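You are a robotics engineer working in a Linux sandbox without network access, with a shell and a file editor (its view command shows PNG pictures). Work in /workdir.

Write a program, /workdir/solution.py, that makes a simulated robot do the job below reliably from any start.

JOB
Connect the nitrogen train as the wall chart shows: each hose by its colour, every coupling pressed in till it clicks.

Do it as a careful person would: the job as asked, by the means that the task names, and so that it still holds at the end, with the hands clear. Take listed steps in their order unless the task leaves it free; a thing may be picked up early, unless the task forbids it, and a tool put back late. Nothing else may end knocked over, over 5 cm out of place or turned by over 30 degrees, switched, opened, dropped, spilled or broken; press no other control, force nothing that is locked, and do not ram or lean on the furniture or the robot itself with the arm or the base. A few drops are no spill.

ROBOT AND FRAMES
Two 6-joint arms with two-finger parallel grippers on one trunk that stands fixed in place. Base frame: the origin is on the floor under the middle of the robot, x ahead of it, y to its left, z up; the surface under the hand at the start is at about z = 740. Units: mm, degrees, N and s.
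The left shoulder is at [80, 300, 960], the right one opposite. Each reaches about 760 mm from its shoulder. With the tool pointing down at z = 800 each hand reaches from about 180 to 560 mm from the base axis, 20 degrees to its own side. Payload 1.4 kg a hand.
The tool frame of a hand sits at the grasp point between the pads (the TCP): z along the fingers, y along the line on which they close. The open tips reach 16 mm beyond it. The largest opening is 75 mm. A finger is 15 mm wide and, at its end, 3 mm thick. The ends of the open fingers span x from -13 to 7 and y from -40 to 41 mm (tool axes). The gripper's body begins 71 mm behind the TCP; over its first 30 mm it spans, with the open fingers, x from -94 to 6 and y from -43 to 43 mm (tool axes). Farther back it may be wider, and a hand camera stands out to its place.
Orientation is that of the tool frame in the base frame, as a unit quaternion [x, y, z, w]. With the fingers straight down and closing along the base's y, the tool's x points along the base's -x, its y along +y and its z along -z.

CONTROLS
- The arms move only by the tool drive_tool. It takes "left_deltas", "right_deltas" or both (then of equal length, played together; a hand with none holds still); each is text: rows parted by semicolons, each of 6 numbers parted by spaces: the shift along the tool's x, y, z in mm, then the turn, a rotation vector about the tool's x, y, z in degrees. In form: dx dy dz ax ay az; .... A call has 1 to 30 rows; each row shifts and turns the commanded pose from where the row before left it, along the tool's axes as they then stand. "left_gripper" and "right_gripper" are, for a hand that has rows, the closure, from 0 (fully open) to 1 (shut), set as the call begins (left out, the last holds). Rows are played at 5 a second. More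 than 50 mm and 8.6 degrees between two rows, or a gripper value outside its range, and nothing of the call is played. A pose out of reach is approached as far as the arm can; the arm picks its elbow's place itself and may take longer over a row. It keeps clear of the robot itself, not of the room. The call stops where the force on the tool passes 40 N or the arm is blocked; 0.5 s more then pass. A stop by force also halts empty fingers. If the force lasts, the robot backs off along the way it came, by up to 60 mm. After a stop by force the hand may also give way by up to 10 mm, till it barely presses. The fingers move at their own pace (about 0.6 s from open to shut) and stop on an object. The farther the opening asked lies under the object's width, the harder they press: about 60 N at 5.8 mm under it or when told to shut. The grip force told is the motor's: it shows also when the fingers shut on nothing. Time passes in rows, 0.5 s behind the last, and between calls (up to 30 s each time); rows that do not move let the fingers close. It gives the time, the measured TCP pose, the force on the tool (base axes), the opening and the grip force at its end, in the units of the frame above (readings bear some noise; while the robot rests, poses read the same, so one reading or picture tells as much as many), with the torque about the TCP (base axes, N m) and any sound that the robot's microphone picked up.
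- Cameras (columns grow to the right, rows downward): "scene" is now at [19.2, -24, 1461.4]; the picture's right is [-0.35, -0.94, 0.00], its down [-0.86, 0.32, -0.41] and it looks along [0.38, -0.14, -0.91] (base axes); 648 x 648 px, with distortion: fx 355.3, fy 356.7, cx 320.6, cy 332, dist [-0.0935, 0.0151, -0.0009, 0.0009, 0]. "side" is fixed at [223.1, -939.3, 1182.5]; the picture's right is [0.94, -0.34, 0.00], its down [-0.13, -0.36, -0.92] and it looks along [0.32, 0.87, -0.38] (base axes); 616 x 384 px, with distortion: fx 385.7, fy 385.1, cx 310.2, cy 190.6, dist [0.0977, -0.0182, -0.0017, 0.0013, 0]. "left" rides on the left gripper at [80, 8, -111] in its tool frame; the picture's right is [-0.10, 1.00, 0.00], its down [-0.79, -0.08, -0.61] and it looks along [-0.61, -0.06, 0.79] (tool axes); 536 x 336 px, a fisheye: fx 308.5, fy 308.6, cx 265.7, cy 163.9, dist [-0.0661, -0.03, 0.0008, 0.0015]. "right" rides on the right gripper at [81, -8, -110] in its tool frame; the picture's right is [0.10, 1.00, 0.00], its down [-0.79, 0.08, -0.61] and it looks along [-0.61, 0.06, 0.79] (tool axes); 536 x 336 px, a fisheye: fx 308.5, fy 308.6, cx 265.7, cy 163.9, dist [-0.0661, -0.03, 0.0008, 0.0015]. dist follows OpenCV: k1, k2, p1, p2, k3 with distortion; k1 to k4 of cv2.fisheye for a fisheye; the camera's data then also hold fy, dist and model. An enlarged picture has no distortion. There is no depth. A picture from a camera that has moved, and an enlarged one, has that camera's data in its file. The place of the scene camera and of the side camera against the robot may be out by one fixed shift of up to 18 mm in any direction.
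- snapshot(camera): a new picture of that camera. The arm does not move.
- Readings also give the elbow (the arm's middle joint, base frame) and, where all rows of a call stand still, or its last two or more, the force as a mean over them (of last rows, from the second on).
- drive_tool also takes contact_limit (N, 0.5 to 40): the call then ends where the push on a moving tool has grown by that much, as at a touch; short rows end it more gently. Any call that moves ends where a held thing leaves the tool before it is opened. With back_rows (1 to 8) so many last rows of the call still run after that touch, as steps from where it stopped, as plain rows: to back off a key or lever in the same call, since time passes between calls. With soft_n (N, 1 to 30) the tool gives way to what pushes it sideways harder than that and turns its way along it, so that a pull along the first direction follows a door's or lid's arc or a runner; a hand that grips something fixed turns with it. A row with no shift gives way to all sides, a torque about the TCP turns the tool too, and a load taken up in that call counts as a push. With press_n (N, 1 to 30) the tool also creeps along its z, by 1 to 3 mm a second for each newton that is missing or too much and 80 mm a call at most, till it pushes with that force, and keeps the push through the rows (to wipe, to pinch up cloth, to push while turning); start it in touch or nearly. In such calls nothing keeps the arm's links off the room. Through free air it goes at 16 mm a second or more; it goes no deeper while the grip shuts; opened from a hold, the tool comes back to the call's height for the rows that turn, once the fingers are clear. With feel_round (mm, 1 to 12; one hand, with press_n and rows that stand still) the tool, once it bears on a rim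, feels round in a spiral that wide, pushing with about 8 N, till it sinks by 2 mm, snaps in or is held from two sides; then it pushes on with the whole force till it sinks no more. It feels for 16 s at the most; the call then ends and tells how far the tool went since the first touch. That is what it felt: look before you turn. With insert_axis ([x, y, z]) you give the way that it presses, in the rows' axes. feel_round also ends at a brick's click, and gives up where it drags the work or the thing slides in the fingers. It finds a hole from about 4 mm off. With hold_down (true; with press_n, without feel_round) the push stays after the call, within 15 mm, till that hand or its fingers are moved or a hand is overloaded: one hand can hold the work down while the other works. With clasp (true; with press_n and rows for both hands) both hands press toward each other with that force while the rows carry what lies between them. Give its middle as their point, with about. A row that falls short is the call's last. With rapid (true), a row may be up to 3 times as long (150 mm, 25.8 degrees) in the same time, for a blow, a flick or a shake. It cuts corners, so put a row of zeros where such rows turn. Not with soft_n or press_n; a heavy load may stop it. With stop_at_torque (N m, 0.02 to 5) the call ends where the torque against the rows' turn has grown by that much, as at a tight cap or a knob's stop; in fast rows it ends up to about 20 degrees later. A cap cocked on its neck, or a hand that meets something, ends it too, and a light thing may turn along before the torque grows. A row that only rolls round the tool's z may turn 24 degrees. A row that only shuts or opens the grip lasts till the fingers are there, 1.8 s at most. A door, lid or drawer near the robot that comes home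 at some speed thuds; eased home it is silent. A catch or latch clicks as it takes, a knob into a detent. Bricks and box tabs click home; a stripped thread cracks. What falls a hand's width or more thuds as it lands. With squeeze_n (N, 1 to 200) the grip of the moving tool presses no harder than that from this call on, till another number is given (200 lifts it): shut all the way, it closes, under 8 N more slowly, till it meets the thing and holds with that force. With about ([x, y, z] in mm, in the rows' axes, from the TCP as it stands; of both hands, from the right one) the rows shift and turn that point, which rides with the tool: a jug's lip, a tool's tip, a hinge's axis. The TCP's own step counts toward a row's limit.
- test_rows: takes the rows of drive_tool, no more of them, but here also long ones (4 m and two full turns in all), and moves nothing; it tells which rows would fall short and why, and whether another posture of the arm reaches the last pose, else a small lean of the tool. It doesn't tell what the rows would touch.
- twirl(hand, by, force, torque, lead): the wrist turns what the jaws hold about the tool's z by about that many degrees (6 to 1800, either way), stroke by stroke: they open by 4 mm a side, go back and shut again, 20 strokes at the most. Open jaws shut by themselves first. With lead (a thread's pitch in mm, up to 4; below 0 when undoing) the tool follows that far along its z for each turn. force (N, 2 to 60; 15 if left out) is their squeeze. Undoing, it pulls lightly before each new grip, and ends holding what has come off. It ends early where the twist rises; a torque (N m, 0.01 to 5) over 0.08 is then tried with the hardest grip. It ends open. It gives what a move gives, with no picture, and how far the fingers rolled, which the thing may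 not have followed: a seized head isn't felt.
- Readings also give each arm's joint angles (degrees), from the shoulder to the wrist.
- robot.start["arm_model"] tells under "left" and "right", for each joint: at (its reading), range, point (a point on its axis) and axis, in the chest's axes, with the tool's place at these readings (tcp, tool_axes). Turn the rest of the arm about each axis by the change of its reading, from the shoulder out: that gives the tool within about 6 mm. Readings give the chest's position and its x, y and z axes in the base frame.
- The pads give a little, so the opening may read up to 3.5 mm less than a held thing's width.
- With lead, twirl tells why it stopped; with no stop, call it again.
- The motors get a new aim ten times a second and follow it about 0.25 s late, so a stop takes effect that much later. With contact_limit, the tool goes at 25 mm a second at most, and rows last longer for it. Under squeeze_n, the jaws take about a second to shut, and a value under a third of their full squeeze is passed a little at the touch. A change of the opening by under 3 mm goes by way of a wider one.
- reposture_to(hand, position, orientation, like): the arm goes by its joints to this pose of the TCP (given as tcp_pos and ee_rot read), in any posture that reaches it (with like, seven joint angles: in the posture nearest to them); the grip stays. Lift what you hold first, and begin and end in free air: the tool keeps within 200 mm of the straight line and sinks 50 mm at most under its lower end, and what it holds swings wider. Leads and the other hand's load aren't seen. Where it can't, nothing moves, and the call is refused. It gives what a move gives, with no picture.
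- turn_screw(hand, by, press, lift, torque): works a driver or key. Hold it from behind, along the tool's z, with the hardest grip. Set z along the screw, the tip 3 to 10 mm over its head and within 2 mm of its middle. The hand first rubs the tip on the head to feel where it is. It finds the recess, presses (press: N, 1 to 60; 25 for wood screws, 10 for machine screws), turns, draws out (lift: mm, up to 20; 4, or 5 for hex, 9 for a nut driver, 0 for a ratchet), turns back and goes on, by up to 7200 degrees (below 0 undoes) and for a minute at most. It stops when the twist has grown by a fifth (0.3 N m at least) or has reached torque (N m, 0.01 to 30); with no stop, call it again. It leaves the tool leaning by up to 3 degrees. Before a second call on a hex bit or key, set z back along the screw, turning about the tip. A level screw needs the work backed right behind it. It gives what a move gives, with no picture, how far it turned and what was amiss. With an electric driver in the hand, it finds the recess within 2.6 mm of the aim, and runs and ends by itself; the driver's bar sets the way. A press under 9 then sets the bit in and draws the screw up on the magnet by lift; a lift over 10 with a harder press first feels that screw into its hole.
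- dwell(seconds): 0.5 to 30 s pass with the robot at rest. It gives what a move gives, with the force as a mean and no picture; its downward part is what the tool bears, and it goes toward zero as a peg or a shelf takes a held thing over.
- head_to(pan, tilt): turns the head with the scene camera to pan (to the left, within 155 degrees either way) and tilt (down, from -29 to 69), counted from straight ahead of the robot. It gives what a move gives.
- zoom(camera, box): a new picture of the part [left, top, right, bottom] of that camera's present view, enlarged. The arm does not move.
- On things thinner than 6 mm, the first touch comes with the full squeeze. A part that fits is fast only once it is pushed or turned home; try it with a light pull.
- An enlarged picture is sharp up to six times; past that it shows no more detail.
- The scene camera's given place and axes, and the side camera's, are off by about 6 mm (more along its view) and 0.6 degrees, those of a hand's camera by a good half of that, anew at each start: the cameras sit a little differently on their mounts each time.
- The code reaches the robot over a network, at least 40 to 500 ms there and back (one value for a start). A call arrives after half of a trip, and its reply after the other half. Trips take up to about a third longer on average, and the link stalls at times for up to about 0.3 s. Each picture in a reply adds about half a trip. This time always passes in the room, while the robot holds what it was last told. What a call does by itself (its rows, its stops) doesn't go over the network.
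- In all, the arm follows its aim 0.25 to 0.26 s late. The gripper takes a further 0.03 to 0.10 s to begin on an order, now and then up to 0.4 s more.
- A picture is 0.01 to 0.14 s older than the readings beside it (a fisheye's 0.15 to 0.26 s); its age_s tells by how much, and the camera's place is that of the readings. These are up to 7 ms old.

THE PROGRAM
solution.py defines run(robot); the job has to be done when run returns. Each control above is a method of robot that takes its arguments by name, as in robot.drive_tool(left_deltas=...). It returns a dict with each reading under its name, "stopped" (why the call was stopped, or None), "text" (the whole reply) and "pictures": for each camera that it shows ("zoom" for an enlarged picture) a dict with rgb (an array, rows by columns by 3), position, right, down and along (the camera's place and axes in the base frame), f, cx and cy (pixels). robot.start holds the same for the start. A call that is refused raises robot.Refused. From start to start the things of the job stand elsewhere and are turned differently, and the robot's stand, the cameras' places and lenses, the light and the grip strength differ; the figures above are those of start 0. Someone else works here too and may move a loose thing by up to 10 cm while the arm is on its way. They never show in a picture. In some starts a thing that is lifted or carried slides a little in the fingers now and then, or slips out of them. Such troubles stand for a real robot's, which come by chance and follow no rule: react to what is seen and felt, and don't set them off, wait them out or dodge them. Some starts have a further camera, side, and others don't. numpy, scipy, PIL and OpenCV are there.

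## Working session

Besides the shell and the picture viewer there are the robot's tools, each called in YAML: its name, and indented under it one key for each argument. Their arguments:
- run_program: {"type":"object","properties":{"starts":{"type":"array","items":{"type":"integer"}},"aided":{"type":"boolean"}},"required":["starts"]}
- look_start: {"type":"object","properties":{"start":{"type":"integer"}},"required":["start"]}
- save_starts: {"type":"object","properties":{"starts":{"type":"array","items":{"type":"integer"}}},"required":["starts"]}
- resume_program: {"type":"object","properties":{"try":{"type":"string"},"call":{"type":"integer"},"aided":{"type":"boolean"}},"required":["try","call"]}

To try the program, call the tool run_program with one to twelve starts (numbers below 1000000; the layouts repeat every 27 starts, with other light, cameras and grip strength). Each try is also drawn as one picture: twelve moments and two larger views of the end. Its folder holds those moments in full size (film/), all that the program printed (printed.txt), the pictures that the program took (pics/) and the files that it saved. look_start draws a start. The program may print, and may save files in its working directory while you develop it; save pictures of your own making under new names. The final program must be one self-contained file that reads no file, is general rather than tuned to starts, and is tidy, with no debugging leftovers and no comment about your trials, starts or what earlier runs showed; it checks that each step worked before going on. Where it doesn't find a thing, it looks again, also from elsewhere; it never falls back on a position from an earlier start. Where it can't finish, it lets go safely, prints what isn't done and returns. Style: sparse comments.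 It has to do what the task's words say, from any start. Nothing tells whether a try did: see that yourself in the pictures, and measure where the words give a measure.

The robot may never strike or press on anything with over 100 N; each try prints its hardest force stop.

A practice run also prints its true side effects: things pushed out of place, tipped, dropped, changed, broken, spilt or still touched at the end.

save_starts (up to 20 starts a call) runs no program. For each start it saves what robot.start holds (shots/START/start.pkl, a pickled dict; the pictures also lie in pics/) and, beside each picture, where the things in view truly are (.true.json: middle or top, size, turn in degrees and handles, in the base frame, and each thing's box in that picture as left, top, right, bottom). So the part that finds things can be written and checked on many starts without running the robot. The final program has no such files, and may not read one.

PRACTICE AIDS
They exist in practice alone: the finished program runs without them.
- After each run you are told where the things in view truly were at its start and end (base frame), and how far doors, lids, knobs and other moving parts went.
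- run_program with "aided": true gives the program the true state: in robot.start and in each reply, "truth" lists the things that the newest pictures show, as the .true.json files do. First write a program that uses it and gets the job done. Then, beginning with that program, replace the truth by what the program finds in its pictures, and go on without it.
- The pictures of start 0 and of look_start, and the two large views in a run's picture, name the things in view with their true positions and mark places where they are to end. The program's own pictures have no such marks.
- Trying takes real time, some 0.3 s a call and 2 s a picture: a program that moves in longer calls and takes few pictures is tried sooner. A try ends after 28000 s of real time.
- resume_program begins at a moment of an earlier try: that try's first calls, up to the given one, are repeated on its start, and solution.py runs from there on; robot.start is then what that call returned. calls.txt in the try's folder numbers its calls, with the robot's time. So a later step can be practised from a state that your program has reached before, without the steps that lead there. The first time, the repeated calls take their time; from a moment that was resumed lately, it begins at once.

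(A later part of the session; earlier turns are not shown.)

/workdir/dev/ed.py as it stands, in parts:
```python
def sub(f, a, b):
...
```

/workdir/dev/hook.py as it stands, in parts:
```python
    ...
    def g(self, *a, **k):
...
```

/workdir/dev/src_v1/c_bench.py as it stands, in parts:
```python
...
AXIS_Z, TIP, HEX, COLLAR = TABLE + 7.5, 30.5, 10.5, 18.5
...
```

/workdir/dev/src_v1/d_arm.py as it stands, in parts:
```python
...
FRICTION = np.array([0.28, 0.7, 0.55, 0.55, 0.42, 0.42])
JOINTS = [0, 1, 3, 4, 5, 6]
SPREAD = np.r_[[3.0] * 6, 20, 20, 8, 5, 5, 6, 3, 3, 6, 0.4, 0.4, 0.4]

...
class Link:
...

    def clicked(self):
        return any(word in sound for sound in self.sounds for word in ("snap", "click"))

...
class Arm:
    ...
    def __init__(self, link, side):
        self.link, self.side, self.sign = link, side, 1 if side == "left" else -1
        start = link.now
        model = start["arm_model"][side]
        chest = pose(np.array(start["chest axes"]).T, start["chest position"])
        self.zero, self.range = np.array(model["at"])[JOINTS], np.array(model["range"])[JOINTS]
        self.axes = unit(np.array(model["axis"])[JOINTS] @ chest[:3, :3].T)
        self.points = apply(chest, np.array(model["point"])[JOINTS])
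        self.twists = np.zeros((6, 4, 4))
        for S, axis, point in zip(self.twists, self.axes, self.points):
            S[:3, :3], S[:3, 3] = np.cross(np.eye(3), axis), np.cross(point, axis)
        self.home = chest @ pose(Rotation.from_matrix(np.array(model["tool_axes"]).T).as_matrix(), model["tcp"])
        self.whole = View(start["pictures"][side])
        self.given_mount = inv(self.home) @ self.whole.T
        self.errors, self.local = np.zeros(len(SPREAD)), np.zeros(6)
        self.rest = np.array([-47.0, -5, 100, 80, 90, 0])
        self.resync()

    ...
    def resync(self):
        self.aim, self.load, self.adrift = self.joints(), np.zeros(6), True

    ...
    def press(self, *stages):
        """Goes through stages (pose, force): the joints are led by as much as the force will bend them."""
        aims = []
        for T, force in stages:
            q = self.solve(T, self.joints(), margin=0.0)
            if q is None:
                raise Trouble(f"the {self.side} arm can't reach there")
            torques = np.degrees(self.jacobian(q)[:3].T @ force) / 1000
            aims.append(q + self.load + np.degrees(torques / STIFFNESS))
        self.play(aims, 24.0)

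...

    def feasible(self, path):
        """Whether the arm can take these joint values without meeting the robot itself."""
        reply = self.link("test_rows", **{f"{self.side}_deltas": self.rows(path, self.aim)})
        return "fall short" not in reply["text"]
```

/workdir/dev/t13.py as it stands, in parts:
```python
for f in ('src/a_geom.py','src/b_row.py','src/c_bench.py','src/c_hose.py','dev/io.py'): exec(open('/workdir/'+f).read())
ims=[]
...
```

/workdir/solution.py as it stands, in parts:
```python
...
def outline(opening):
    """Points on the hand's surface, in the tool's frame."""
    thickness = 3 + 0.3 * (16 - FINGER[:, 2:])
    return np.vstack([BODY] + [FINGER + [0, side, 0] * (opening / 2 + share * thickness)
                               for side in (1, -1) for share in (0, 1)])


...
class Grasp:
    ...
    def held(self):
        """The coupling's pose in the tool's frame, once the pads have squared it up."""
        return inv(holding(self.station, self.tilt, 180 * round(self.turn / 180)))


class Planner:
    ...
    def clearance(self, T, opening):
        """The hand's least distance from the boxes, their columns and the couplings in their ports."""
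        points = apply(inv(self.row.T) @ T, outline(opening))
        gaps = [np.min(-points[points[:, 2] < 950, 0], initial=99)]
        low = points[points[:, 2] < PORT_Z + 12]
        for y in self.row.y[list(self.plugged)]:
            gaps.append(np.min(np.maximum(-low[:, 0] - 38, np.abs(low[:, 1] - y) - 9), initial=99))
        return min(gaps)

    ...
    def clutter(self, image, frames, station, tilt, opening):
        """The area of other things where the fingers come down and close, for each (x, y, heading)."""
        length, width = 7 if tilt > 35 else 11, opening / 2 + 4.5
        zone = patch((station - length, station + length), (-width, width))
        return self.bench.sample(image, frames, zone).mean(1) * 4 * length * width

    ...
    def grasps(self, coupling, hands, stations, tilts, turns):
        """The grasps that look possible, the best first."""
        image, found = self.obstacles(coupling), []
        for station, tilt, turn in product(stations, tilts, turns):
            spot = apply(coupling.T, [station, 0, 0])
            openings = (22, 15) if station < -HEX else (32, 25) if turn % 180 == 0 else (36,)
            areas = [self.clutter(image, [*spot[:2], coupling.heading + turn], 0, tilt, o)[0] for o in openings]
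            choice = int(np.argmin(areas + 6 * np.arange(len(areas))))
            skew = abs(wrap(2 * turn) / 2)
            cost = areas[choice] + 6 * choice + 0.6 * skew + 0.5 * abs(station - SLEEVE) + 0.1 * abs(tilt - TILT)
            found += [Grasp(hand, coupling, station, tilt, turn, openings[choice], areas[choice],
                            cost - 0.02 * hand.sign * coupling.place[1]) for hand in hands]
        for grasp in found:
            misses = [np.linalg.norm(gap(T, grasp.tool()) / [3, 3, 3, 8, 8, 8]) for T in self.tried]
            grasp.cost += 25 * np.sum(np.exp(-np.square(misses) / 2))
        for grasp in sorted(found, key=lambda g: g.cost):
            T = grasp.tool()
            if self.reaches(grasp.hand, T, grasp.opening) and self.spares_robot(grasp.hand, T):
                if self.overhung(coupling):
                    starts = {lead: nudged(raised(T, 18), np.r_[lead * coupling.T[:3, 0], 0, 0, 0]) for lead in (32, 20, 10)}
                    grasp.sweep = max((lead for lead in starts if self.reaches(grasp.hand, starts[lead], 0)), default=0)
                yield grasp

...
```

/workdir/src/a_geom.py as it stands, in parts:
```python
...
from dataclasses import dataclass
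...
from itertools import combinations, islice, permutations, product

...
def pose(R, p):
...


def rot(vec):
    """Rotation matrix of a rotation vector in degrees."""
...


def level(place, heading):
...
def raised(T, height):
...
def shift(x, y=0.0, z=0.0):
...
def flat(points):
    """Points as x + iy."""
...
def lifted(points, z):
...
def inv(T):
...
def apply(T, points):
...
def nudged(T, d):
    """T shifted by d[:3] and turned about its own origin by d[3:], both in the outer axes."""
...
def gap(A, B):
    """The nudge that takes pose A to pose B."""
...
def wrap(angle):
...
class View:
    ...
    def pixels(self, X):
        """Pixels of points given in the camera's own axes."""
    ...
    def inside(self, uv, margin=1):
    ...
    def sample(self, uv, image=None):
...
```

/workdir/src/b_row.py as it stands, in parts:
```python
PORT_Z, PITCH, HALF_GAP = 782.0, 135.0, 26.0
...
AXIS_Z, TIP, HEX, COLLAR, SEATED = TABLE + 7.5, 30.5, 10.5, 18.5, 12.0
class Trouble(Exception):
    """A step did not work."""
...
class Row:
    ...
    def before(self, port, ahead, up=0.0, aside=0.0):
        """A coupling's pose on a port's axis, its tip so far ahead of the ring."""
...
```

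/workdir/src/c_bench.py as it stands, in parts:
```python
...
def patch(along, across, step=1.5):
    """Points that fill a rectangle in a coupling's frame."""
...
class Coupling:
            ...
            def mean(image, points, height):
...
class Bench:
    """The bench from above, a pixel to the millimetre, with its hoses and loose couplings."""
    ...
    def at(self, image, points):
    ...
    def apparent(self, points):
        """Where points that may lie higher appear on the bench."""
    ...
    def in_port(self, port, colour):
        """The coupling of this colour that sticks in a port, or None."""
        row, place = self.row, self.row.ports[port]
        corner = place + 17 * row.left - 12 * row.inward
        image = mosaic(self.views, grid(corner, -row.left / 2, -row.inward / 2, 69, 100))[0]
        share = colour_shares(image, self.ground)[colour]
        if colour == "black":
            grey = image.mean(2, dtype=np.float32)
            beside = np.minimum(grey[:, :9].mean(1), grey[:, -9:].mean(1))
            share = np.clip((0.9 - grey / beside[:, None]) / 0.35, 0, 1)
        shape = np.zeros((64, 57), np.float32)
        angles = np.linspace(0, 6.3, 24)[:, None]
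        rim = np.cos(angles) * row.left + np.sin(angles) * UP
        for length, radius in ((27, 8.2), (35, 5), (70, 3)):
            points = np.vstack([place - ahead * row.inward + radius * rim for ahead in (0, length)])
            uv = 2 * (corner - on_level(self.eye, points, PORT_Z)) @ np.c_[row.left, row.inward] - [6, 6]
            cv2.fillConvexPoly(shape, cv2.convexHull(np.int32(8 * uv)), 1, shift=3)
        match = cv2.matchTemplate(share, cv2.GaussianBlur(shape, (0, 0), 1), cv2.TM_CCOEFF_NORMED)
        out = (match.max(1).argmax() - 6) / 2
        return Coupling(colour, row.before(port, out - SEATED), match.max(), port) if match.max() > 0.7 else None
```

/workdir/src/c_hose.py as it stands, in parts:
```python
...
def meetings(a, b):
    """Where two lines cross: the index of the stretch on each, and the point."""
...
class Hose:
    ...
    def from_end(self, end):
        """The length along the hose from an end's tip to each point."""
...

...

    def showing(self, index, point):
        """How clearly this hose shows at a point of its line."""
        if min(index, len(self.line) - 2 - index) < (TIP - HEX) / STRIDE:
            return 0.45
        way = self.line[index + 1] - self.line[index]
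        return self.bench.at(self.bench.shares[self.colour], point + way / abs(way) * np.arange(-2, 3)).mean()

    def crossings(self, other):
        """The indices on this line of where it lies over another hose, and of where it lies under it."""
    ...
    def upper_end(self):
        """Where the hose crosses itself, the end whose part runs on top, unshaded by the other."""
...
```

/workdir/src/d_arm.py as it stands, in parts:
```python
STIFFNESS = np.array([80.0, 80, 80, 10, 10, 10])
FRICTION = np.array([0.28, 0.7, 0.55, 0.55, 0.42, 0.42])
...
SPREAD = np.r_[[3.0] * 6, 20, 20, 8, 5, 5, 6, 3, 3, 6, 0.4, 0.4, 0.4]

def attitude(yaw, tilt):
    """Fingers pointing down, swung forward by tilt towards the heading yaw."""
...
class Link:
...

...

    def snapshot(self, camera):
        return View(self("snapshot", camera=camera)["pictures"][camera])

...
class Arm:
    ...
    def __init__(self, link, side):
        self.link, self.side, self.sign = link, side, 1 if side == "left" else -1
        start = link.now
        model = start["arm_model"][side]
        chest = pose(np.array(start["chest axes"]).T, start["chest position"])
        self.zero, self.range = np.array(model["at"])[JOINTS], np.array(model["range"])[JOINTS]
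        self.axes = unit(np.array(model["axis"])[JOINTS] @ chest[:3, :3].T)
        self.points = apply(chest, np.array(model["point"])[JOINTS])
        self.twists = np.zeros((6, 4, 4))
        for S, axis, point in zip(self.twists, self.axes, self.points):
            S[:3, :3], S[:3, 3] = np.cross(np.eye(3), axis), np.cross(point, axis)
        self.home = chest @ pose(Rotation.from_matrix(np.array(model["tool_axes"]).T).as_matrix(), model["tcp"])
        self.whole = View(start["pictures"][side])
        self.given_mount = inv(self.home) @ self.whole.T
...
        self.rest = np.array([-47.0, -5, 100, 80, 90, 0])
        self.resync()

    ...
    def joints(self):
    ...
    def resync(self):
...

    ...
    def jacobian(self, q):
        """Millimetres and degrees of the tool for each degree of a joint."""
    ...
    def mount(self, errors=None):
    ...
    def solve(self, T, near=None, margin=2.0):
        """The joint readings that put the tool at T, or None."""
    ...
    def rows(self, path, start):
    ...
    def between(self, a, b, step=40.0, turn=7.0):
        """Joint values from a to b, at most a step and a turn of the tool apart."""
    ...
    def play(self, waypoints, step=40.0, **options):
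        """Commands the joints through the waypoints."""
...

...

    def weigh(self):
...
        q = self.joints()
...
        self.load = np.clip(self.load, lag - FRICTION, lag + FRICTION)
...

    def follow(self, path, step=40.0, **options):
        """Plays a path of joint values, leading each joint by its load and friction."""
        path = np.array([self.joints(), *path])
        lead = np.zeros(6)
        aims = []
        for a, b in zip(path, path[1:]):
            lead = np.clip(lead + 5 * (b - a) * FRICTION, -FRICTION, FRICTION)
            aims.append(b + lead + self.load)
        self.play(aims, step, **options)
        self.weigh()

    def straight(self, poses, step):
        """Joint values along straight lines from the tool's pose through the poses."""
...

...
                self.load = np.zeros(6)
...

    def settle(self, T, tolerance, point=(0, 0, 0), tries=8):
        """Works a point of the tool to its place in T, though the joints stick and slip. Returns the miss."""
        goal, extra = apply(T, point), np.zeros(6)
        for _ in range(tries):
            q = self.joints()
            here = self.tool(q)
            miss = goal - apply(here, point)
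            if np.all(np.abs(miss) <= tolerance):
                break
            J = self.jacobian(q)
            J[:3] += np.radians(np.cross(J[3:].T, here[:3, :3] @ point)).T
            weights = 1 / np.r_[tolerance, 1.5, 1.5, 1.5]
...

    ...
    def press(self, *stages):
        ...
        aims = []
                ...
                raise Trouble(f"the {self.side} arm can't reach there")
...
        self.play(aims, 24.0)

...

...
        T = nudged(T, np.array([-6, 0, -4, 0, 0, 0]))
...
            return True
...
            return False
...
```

View /workdir/v/a.png

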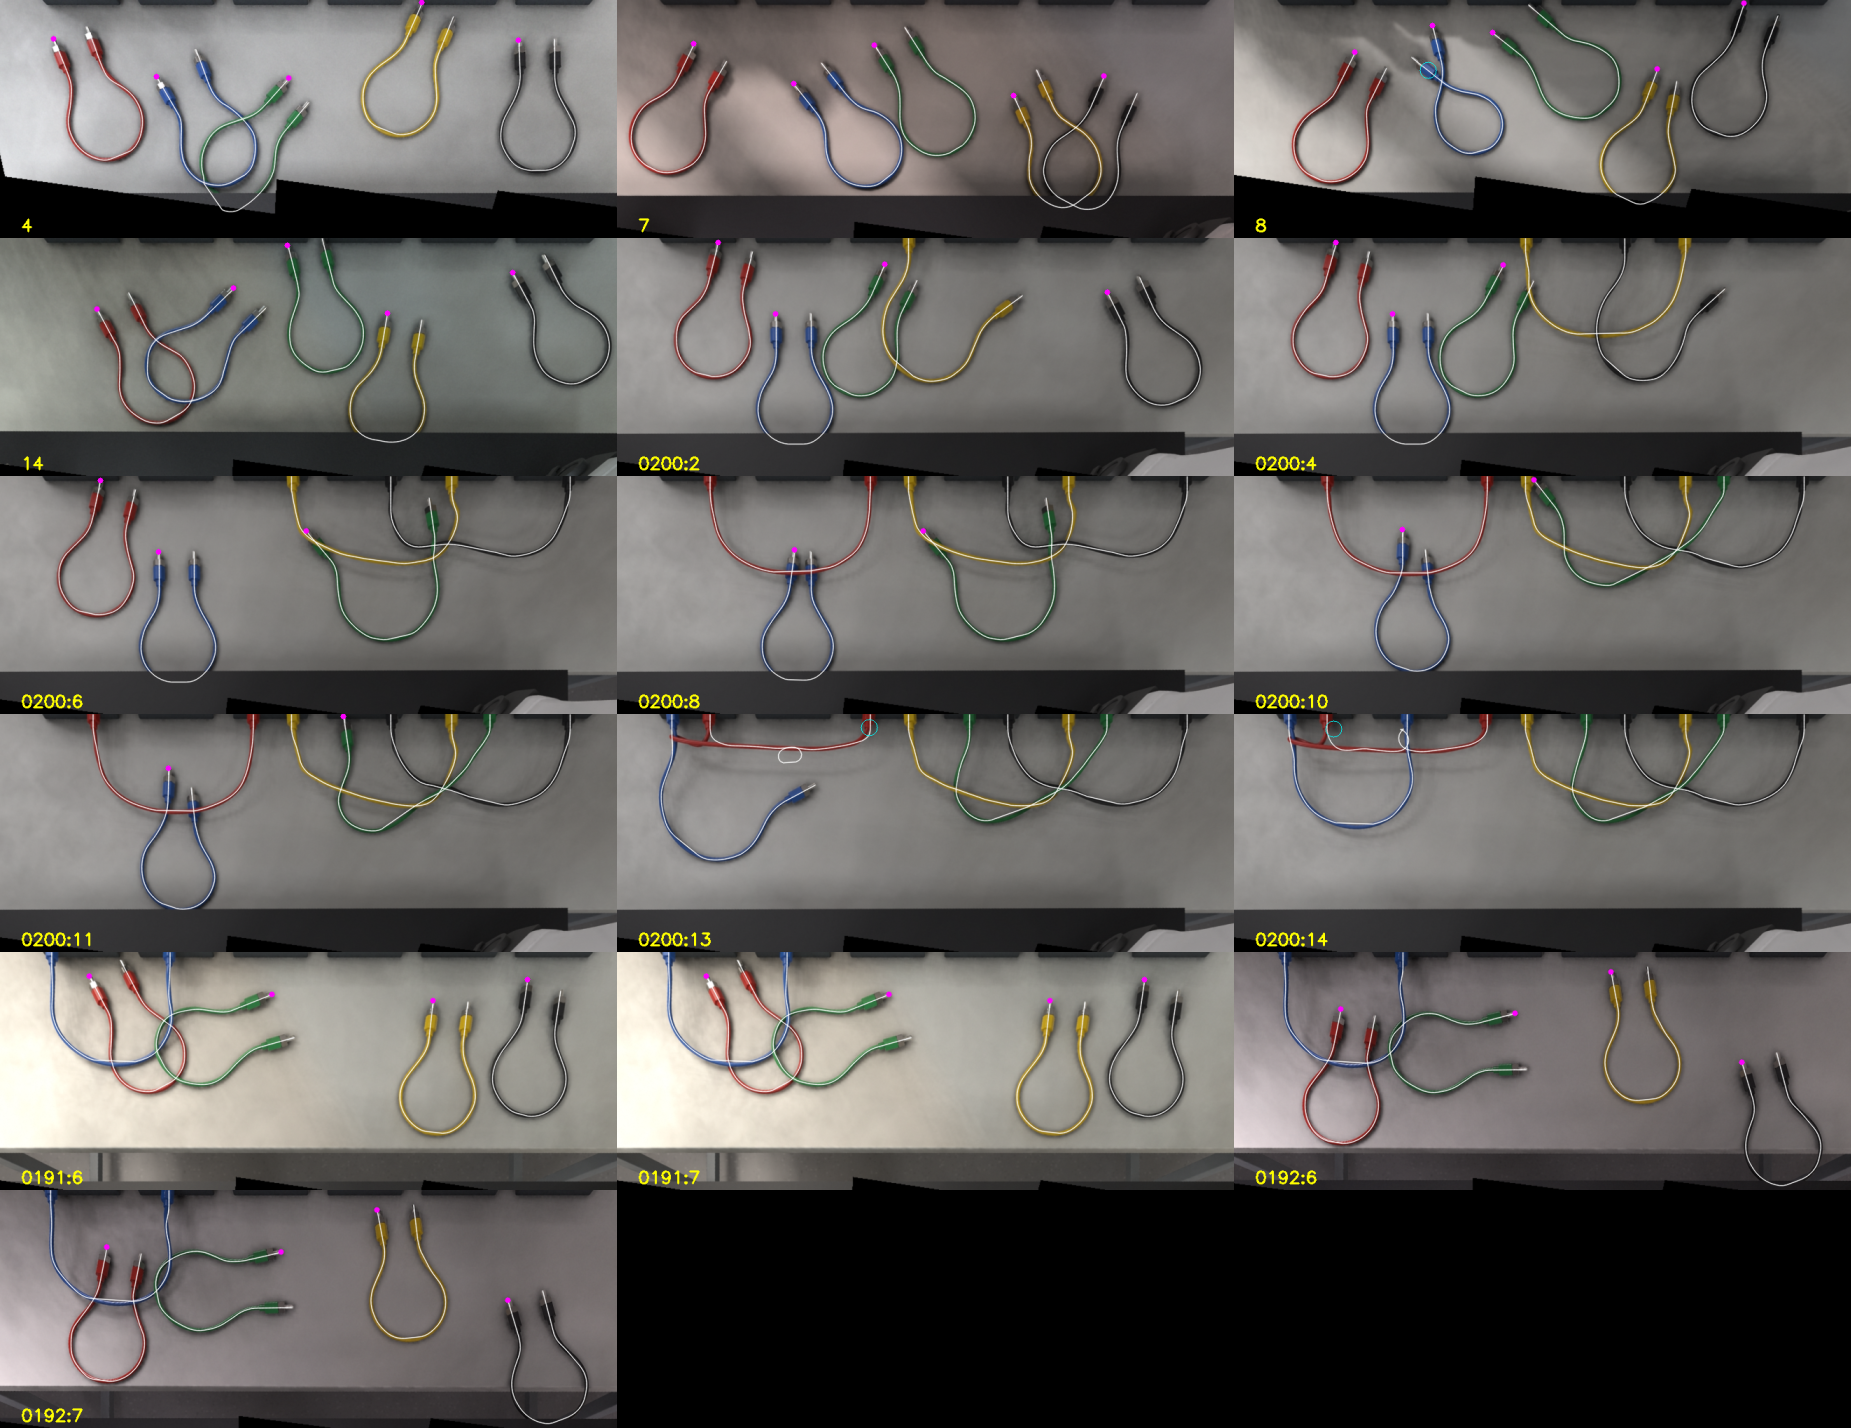

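```bash
cd /workdir; ls src; python3 - <<'EOF'
exec(open('/workdir/dev/ed.py').read())
sub('c_bench.py','((TIP + HEX - SEATED, 8.2), (TIP + COLLAR - SEATED, 5), (70, 3))','((27, 8.2), (35, 5), (70, 3))')
EOF
cat > src/g_plan.py <<'EOF'


TILT, APEX, CARRY_Z = 44.0, np.array([7.0, 0, 16]), PORT_Z + 27
SLEEVE, NUT = -3.0, 12.0
FINGER = np.array([[x, 0.0, z] for z in range(16, -72, -8) for x in np.linspace(7, -13 - 0.93 * (16 - z), 2 + (16 - z) // 8)])
BODY = np.array([[x, y, z] for y in (-45, 0, 45) for x, z in
                 ((7, -71), (-45, -71), (-94, -71), (-94, -101), (-125, -150), (-125, -210))]
                + [[x, y, z] for x in (62, 98) for y in (-28, 0, 28) for z in (-96, -126)], float)


def outline(opening):
    """Points on the hand's surface, in the tool's frame."""
    thickness = 3 + 0.3 * (16 - FINGER[:, 2:])
    return np.vstack([BODY] + [FINGER + [0, side, 0] * (opening / 2 + share * thickness)
                               for side in (1, -1) for share in (0, 1)])


def holding(tilt, turn=0.0):
    """The tool's pose in the level frame of the place that it grasps."""
    R = attitude(turn, tilt)
    lead = 8 * max(0, 1 - (tilt / TILT) ** 2)
    return pose(R, [0, 0, -5.0] - rot([0, 0, turn]) @ [lead, 0, 0] - R @ APEX)


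def stiffness(free):
    """A measure of how hard a hose resists a push, so far from the coupling that holds it."""
    return 0.2 + (45 / np.maximum(free, 15)) ** 3


@dataclass
class Grasp:
    """Shut fingers come down at the offset sweep and push hanging hoses aside; they leave by the offset retreat."""

    hand: Hand
    coupling: Coupling
    station: float
    frame: np.ndarray
    tilt: float = TILT
    turn: float = 0.0
    opening: float = 30.0
    cost: float = 0.0
    sweep: complex = None
    retreat: complex = 0j

    def tool(self, offset=0j, height=0.0):
        return self.frame @ shift(offset.real, offset.imag, height) @ holding(self.tilt, self.turn)

    def held(self):
        """The coupling's pose in the tool's frame, once the pads have squared it up."""
        return inv(self.frame @ holding(self.tilt, 180 * round(self.turn / 180))) @ self.coupling.T

    def on_hose(self):
        return self.station < -COLLAR


class Layout:
    """What one look at the bench tells about the room for the hands."""

    def __init__(self, bench, hoses, wanted):
        self.bench, self.row, self.hoses, self.wanted = bench, bench.row, hoses, wanted
        self.taken = [end.port for hose in hoses.values() for end in hose.ends if end.port is not None]

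    def clearance(self, T, opening):
        """The hand's least distance from the boxes, their columns and the couplings in their ports."""
        points = apply(inv(self.row.T) @ T, outline(opening))
        gaps = [np.min(-points[points[:, 2] < 950, 0], initial=99)]
        low = points[points[:, 2] < PORT_Z + 12]
        for y in self.row.y[self.taken]:
            gaps.append(np.min(np.maximum(-low[:, 0] - 38, np.abs(low[:, 1] - y) - 9), initial=99))
        return min(gaps)

    def reaches(self, hand, T, opening):
        return (self.clearance(T, opening) > 4 and hand.solve(T, margin=3) is not None
                and hand.solve(raised(T, 55), margin=3) is not None and hand.spares_robot(T))

    def serves(self, hand, port):
        return all(hand.solve(self.row.before(port, ahead, up) @ shift(SLEEVE) @ holding(TILT), margin=5) is not None
                   for ahead, up in ((-15, 0), (40, 30)))

    def apart_from(self, end):
        """Each hose with a mask of its points, but for the stretch that follows this end."""
        return [(hose, hose.from_end(end) > 140 if end in hose.ends else np.ones(len(hose.line), bool))
                for hose in self.hoses.values()]

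    def obstacles(self, end):
        """A picture of what lies on the bench besides this end."""
        image = np.zeros(self.bench.hoses.shape, np.float32)
        for hose, mask in self.apart_from(end):
            uv = np.int32(8 * self.bench.pixels(flat(hose.points)))
            for i in np.flatnonzero(mask[1:] & mask[:-1] & (hose.points[1:, 2] < 755)):
                cv2.line(image, uv[i], uv[i + 1], 1, 5, shift=3)
            for other in hose.loose:
                if other is not end:
                    corners = apply(other.T, [[-HEX, -8, 0], [COLLAR, -8, 0], [COLLAR, 8, 0], [-HEX, 8, 0]])
                    cv2.fillConvexPoly(image, np.int32(8 * self.bench.pixels(flat(corners))), 2, shift=3)
        return image

    def clutter(self, image, frames, tilt, opening):
        """The area of other things where the fingers come down and close, for each (x, y, heading)."""
        length, width = 7 if tilt > 35 else 11, opening / 2 + 4.5
        return self.bench.sample(image, frames, patch((-length, length), (-width, width))).mean(1) * 4 * length * width

    def ways_in(self, end, frame, station, opening):
        """Ways past the hoses that hang over a grasp: cost, sweep and retreat."""
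        parts = [(hose.points[mask], hose.free[mask]) for hose, mask in self.apart_from(end)]
        points, free = (np.concatenate(part) for part in zip(*parts))
        points, free = flat(apply(inv(frame), points[points[:, 2] >= 755])), free[points[:, 2] >= 755]

        def retreat(start):
            nose = TIP + 8 - station
            over = (points - start)[(np.abs((points - start).imag) < 14) & (np.abs((points - start).real - nose / 2) < nose / 2)]
            return start.imag * 1j + min(start.real, 0) - np.max(nose - over.real, initial=0)

        length, width = 16, opening / 2 + 11
        if not np.any((np.abs(points.real) < length) & (np.abs(points.imag) < width)):
            return [(0.1 * abs(retreat(0j)), None, retreat(0j))]
        ways = []
        for way in np.exp(1j * np.radians(np.arange(0, 360, 30))):
            lead = next((s for s in range(0, 50, 8) if np.abs(points - 5 - s * way).min() > 16), None)
            if lead is not None:
                turned, depth = points / way, length * abs(way.real) + width * abs(way.imag)
                pushed = ((np.abs(turned.imag) < length * abs(way.imag) + width * abs(way.real))
                          & (turned.real < lead) & (turned.real > -depth))
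                push = np.max((turned.real[pushed] + depth) * stiffness(free[pushed]), initial=0)
                ways.append((4 + push + 0.1 * (lead + abs(retreat(lead * way))), lead * way, retreat(lead * way)))
        return sorted(ways, key=lambda option: option[0])[:4]

    def grasps(self, end, hands, stations, tilts, turns, tried):
        """The grasps that look possible, the best first."""
        hose, image, found = self.hoses[end.colour], self.obstacles(end), []
        for station in stations:
            frame = hose.frame(end, station)
            if end.score == 0 and hose.showing_at(flat(frame[:3, 3])) < 0.5:
                continue
            ways = {opening: self.ways_in(end, frame, station, opening) for opening in (15, 22, 25, 32, 36)}
            for tilt, turn in product(tilts, turns):
                openings = (22, 15) if station < -COLLAR else (32, 25) if turn % 180 == 0 else (36,)
                place = [*frame[:2, 3], np.angle(flat(frame[:3, 0]), deg=True) + turn]
                area, opening = min((self.clutter(image, place, tilt, opening)[0] + 6 * i, opening)
                                    for i, opening in enumerate(openings))
                cost = area + 0.3 * abs(wrap(2 * turn)) + 0.4 * abs(station - SLEEVE) + 0.1 * abs(tilt - TILT)
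                found += [Grasp(hand, end, station, frame, tilt, turn, opening,
                                cost + extra - 0.02 * hand.sign * end.place[1], sweep, retreat)
                          for hand in hands for extra, sweep, retreat in ways[opening]]
        for grasp in found:
            misses = [np.linalg.norm(gap(T, grasp.tool()) / [3, 3, 3, 8, 8, 8]) for T in tried
                      if np.linalg.norm(T[:3, 3] - grasp.frame[:3, 3]) < 35]
            grasp.cost += 25 * np.sum(np.exp(-np.square(misses) / 2))
        for grasp in sorted(found, key=lambda g: g.cost):
            stops = [(grasp.tool(offset, height), opening) for offset, height, opening in
                     ((0j, 0, grasp.opening), (grasp.sweep, 17, 0), (grasp.retreat or None, 4, 15)) if offset is not None]
            if grasp.cost < 150 and all(self.reaches(grasp.hand, *stop) for stop in stops):
                yield grasp
EOF
cat > src/g_plan2.py <<'EOF'


class Planner(Layout):
    """Chooses the next move so that the hoses stay untangled and their loose ends within reach."""

    def __init__(self, bench, hoses, wanted, hands, tried):
        super().__init__(bench, hoses, wanted)
        self.hands, self.tried = hands, tried
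        self.open = [colour for colour, hose in hoses.items() if hose.loose]
        self.over = {(a, b): hoses[a].crossings(hoses[b])[0] for a, b in permutations(hoses, 2)}

    def pairs(self, colour):
        """The loose ends of a hose, each with its port."""
        return list(zip(self.hoses[colour].loose, (port for port in self.wanted[colour] if port not in self.taken)))

    def way(self, end, port):
        return np.array([flat(end.place), self.bench.apparent(self.row.before(port, 30)[:3, 3])])

    def crosses(self, end, way, hose):
        """How often an end that takes a way passes over a hose, or in front of its tips."""
        line = hose.line
        if end in hose.ends:
            line = line[hose.from_end(end) > 120]
        tips = [flat(other.place) + flat(self.row.inward) * np.array([30, 200]) for other in hose.loose if other is not end]
        return sum(len(meetings(way, part)) for part in [line, *tips])

    def twist(self, end, port):
        """The cost of moving this end first, if that would twist its hose."""
        hose = self.hoses[end.colour]
        if len(hose.loose) == 1:
            return 0
        if upper := hose.upper_end():
            return 0 if end is upper else 80
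        sign = 1 if end is hose.ends[0] else -1
        room = sign * (self.row.ports[port] - hose.ends[sign > 0].place) @ self.row.left
        return float(np.clip(60 - room, 0, 160)) / 2

    def arch(self, colour):
        """The line of a hose once it is plugged in."""
        if colour in self.hoses and not self.hoses[colour].loose:
            return flat(self.hoses[colour].points)
        a, b = self.row.y[list(self.wanted[colour])]
        angles = np.linspace(0, np.pi, 80)
        across, out = np.sign(np.cos(angles)) * np.abs(np.cos(angles)) ** 0.83, np.abs(np.sin(angles)) ** 0.83
        x, y = -37 - max(40, 219 - 0.51 * abs(a - b)) * out, (a + b + (a - b) * across) / 2
        return flat(apply(self.row.T, lifted(np.r_[a * 1j - 10, x + 1j * y, b * 1j - 10], 0)))

    def overhang(self, colour, places):
        """How much a hose, once plugged in, will hinder grasps at these places."""
        arch = self.arch(colour)
        free = np.minimum(np.abs(arch - arch[0]), np.abs(arch - arch[-1])) - 27
        return (np.maximum(32 - np.abs(places[:, None] - arch), 0) * stiffness(free + 15)).max(1)

    def hindrance(self, colour, earlier):
        """The cost of plugging a hose after the earlier ones and before the rest."""
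        cost = 0
        pairs = sorted(self.pairs(colour), key=lambda pair: self.twist(*pair))
        for weight, (end, port) in zip((1, 0.3), pairs):
            place = flat(end.place)[None]
            cost += weight * sum(self.overhang(other, place)[0] for other in earlier)
            if any(inside(self.arch(other), place, self.row.inward)[0] > -15
                   and not self.wanted[other][0] < port < self.wanted[other][1] for other in earlier):
                y = apply(inv(self.row.T), end.place)[1]
                legs = sum((self.row.y[p] - y) * (self.row.y[p] - self.row.y[port]) < 0
                           for other in earlier for p in self.wanted[other])
                cost += 10 * max(legs, 1) ** 2
        for other in set(self.open) - earlier - {colour}:
            if self.over[other, colour]:
                cost += 15 + 80 * any(self.crosses(end, self.way(end, port), self.hoses[other]) for end, port in pairs)
        return cost

    def ranking(self):
        """For each open hose, the cost of the best order that begins with it."""
        @cache
        def rest(done):
            return {colour: self.hindrance(colour, done) + min(rest(done | {colour}).values(), default=0)
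                    for colour in self.open if colour not in done}

        return rest(frozenset(self.hoses) - set(self.open))

    def for_plugging(self, end, port):
        hands = [hand for hand in self.hands if self.serves(hand, port)]
        stations = (SLEEVE, -6.0, 1.0) if end.score else ()
        return next(self.grasps(end, hands, stations, (TILT,), (0, 18, -18), self.tried), None)

    def for_shifting(self, end, port, loop=None):
        """A grasp, and a place from where the end is easier to plug in, or one inside the loop of another hose."""
        stations = (SLEEVE, NUT) * (end.score > 0) + (-26, -45, -70, -100)
        spots = self.spots(end, port, loop)
        for grasp in islice(self.grasps(end, self.hands, stations, (TILT, 30, 15, 0), (0, 20, -20, 180), self.tried), 12):
            for T in spots:
                if self.reaches(grasp.hand, T @ inv(grasp.held()), grasp.opening):
                    return grasp, T
        return None

    def spots(self, end, port, loop):
        hose = self.hoses[end.colour]
        turns = (0, 20, -20) if loop is None else (0, 20, -20, 40, -40)
        aside = apply(inv(self.row.T), end.place)[1]
        frames = np.array([[*apply(self.row.T, [-ahead, aside + y, 0])[:2], self.row.yaw + turn]
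                           for ahead in range(55, 200, 12) for y in range(-168, 170, 12) for turn in turns])
        places, image = flat(frames), self.obstacles(end)
        way = np.abs(places - flat(end.place))
        cost = (self.clutter(image, frames - [3, 0, 0], TILT, 44) + 0.3 * np.abs(frames[:, 2] - self.row.yaw) + 0.25 * way
                + 0.5 * self.bench.sample(image, frames, patch((-40, TIP), (-8, 8), 2)).mean(1) * 1100
                + 0.08 * np.abs(places - flat(self.row.ports[port])) + 50 * (way < 25))
        partner = hose.ends[end is hose.ends[0]]
        cost += np.maximum(0, np.abs(places - flat(partner.place)) - 230)
        if loop is None:
            cost += 2 * np.maximum(0, 370 - frames[:, 0])
            cost += sum(self.overhang(colour, places) * (0.3 if colour in self.open else 1)
                        for colour in self.hoses if colour != end.colour)
        else:
            along = np.exp(1j * np.radians(frames[:, 2]))
            depth = np.min([inside(loop.line, places + s * along, self.row.inward) for s in (-35, 0, TIP)], 0)
            cost += 8 * np.maximum(0, 14 - depth) + 1000 * (depth < 0)
        order = np.argsort(cost)[:200]
        for i in order:
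            way = np.array([flat(end.place), places[i]])
            cost[i] += 60 * sum(self.crosses(end, way, other) for other in self.hoses.values() if other is not loop)
        hands = [hand for hand in self.hands if self.serves(hand, port)]
        spots = (level([*frames[i, :2], AXIS_Z], frames[i, 2]) for i in order[np.argsort(cost[order])] if cost[i] < 1000)
        return list(islice((T for T in spots if loop or any(self.reaches(hand, T @ shift(SLEEVE) @ holding(TILT), 32)
                                                            for hand in hands)), 25))

    def links(self):
        """The ends that are to be laid into another hose's loop, to free two hoses that are hooked into each other."""
        for a, b in permutations(self.hoses, 2):
            upper, lower = self.hoses[a], self.hoses[b]
            over, under = upper.crossings(lower)
            if len(over) == len(under) == 1 and upper.loose and lower.loose:
                for end, port in self.pairs(a):
                    lengths = upper.from_end(end)
                    way = np.array([flat(end.place), lower.line[len(lower.line) // 4:-len(lower.line) // 4].mean()])
                    if lengths[over[0]] < lengths[under[0]] and not self.crosses(end, way, upper):
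                        yield lengths[over[0]], end, port, lower

    def hooked(self, end, port):
        """Whether this end will be carried over a hose that it runs under."""
        return any(self.over[colour, end.colour] and self.crosses(end, self.way(end, port), hose)
                   for colour, hose in self.hoses.items() if colour != end.colour)

    def threading(self, grasp, port):
        """Poses that lead a coupling nose first past its port, so that its hose runs through without hooking."""
        end = grasp.coupling
        if not (self.hooked(end, port) or grasp.sweep is not None):
            return []
        hose = self.hoses[end.colour]
        x, y, _ = apply(inv(self.row.T), end.place)
        partner = apply(inv(self.row.T), hose.ends[end is hose.ends[0]].place)[1]
        goal = self.row.y[port]
        sign = np.sign(goal - y)
        if abs(goal - y) < 45:
            return []
        for beyond, turn in ((60, 62), (40, 62), (40, 50), (20, 50), (0, 40), (0, 25)):
            far = goal + sign * np.clip((285 if len(hose.loose) == 1 else 350) - abs(goal - partner), 0, beyond)
            poses = [level(apply(self.row.T, [ahead, aside, CARRY_Z]), self.row.yaw + sign * turn)
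                     for ahead, aside in ((np.clip(x, -100, -75), y + 25 * sign), (-75, far))]
            if all(self.clearance(T @ inv(grasp.held()), 15) > 4 and grasp.hand.solve(T @ inv(grasp.held()), margin=4) is not None
                   for T in poses):
                return poses
        return []

    def next_move(self, setbacks):
        """A grasp and its goal, which is a port or a place on the bench; or None."""
        for _, end, port, loop in sorted(self.links(), key=lambda link: link[0]):
            if setbacks[end.colour] < 4 and (plan := self.for_shifting(end, port, loop)):
                return plan
        ranks = self.ranking()
        for colour in sorted(ranks, key=lambda c: ranks[c] + 25 * setbacks[c] + 100 * len(self.hoses[c].loose)):
            pairs = self.pairs(colour)
            options = [(grasp.cost + self.twist(end, port), grasp, port) for end, port in pairs
                       if (grasp := self.for_plugging(end, port))]
            if min((option[0] for option in options), default=99) > 35:
                options += [(plan[0].cost + self.twist(end, port) + 30, *plan) for end, port in pairs
                            if (plan := self.for_shifting(end, port))]
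            if options:
                return min(options, key=lambda option: option[0])[1:]
        return None
EOF
python3 - <<'EOF'
exec(open('/workdir/dev/ed.py').read())
sub('a_geom.py','from itertools','from functools import cache\nfrom itertools')
sub('c_hose.py','''    def showing(self, index, point):''','''    def showing_at(self, point):
        return self.bench.at(self.bench.shares[self.colour], np.array([point]))[0]

    def showing(self, index, point):''')
between('d_arm.py','    def feasible(self, path):',None,'''    def spares_robot(self, T):
        """Whether the hand's camera stays clear of the robot's own platform with the tool at T."""
        T = nudged(T, np.array([-6, 0, -4, 0, 0, 0]))
        camera = (T @ self.mount())[::2, 3]
        if camera[0] > 250:
            return True
        for known, clear in self.verdicts:
            if np.all(camera >= known - 1 if clear else camera <= known + 1):
                return clear
        path = [self.solve(raised(T, height)) for height in (120, 50, 0)]
        if any(q is None for q in path):
            return False
        clear = "fall short" not in self.link("test_rows", **{f"{self.side}_deltas": self.rows(path, self.aim)})["text"]
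        self.verdicts.append((camera, clear))
        return clear
''')
sub('d_arm.py','''        self.errors, self.local = np.zeros(len(SPREAD)), np.zeros(6)
''','''        self.errors, self.local, self.verdicts = np.zeros(len(SPREAD)), np.zeros(6), []
''')
sub('d_arm.py','''        self.aim, self.load, self.adrift = self.joints(), np.zeros(6), True''','''        self.aim, self.load, self.pull, self.adrift = self.joints(), np.zeros(6), 0.0, True''')
between('d_arm.py','    def weigh(self):','    def follow(self','''    def bending(self, q):
        """The degrees by which each joint yields to a newton along each axis."""
        return np.degrees(np.degrees(self.jacobian(q)[:3].T) / 1000 / STIFFNESS[:, None])

    def weigh(self):
        """Updates how far a load, such as a hose's pull, bends the joints beyond their friction, and its force."""
        q = self.joints()
        lag = self.aim - q
        self.load = np.clip(self.load, lag - FRICTION, lag + FRICTION)
        self.pull = np.linalg.norm(np.linalg.lstsq(np.vstack([self.bending(q), 0.15 * np.eye(3)]),
                                                   np.r_[self.load, 0, 0, 0], rcond=None)[0])
        self.load *= min(1, MOST_LOAD / max(self.pull, 1e-6))

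''')
sub('d_arm.py','JOINTS = [0, 1, 3, 4, 5, 6]\n','JOINTS, MOST_LOAD = [0, 1, 3, 4, 5, 6], 4.5\n')
sub('d_arm.py','''            torques = np.degrees(self.jacobian(q)[:3].T @ force) / 1000
            aims.append(q + self.load + np.degrees(torques / STIFFNESS))''','''            aims.append(q + self.load + self.bending(q) @ force)''')
sub('d_arm.py','''    def settle(self, T''','''    def haul(self, poses, limit):
        """Moves through the poses stretch by stretch, and goes back if the load pulls harder than the limit."""
        path = [self.joints(), *self.straight(poses, 17)]
        for i in range(1, len(path), 5):
            self.follow(path[i:i + 5], 45.0)
            if self.pull > limit:
                self.load = np.zeros(6)
                self.play(path[i::-1], 25.0)
                raise Trouble("the hose is caught")

    def settle(self, T''')
between('d_arm.py','    def clicked(self):','    def snapshot','''    def heard(self, *words):
        return any(word in sound for sound in self.sounds for word in words)

''')
EOF
```

```text
a_geom.py
b_row.py
c_bench.py
c_hose.py
d_arm.py
e_hand.py
g_plan.py
h_job.py
```

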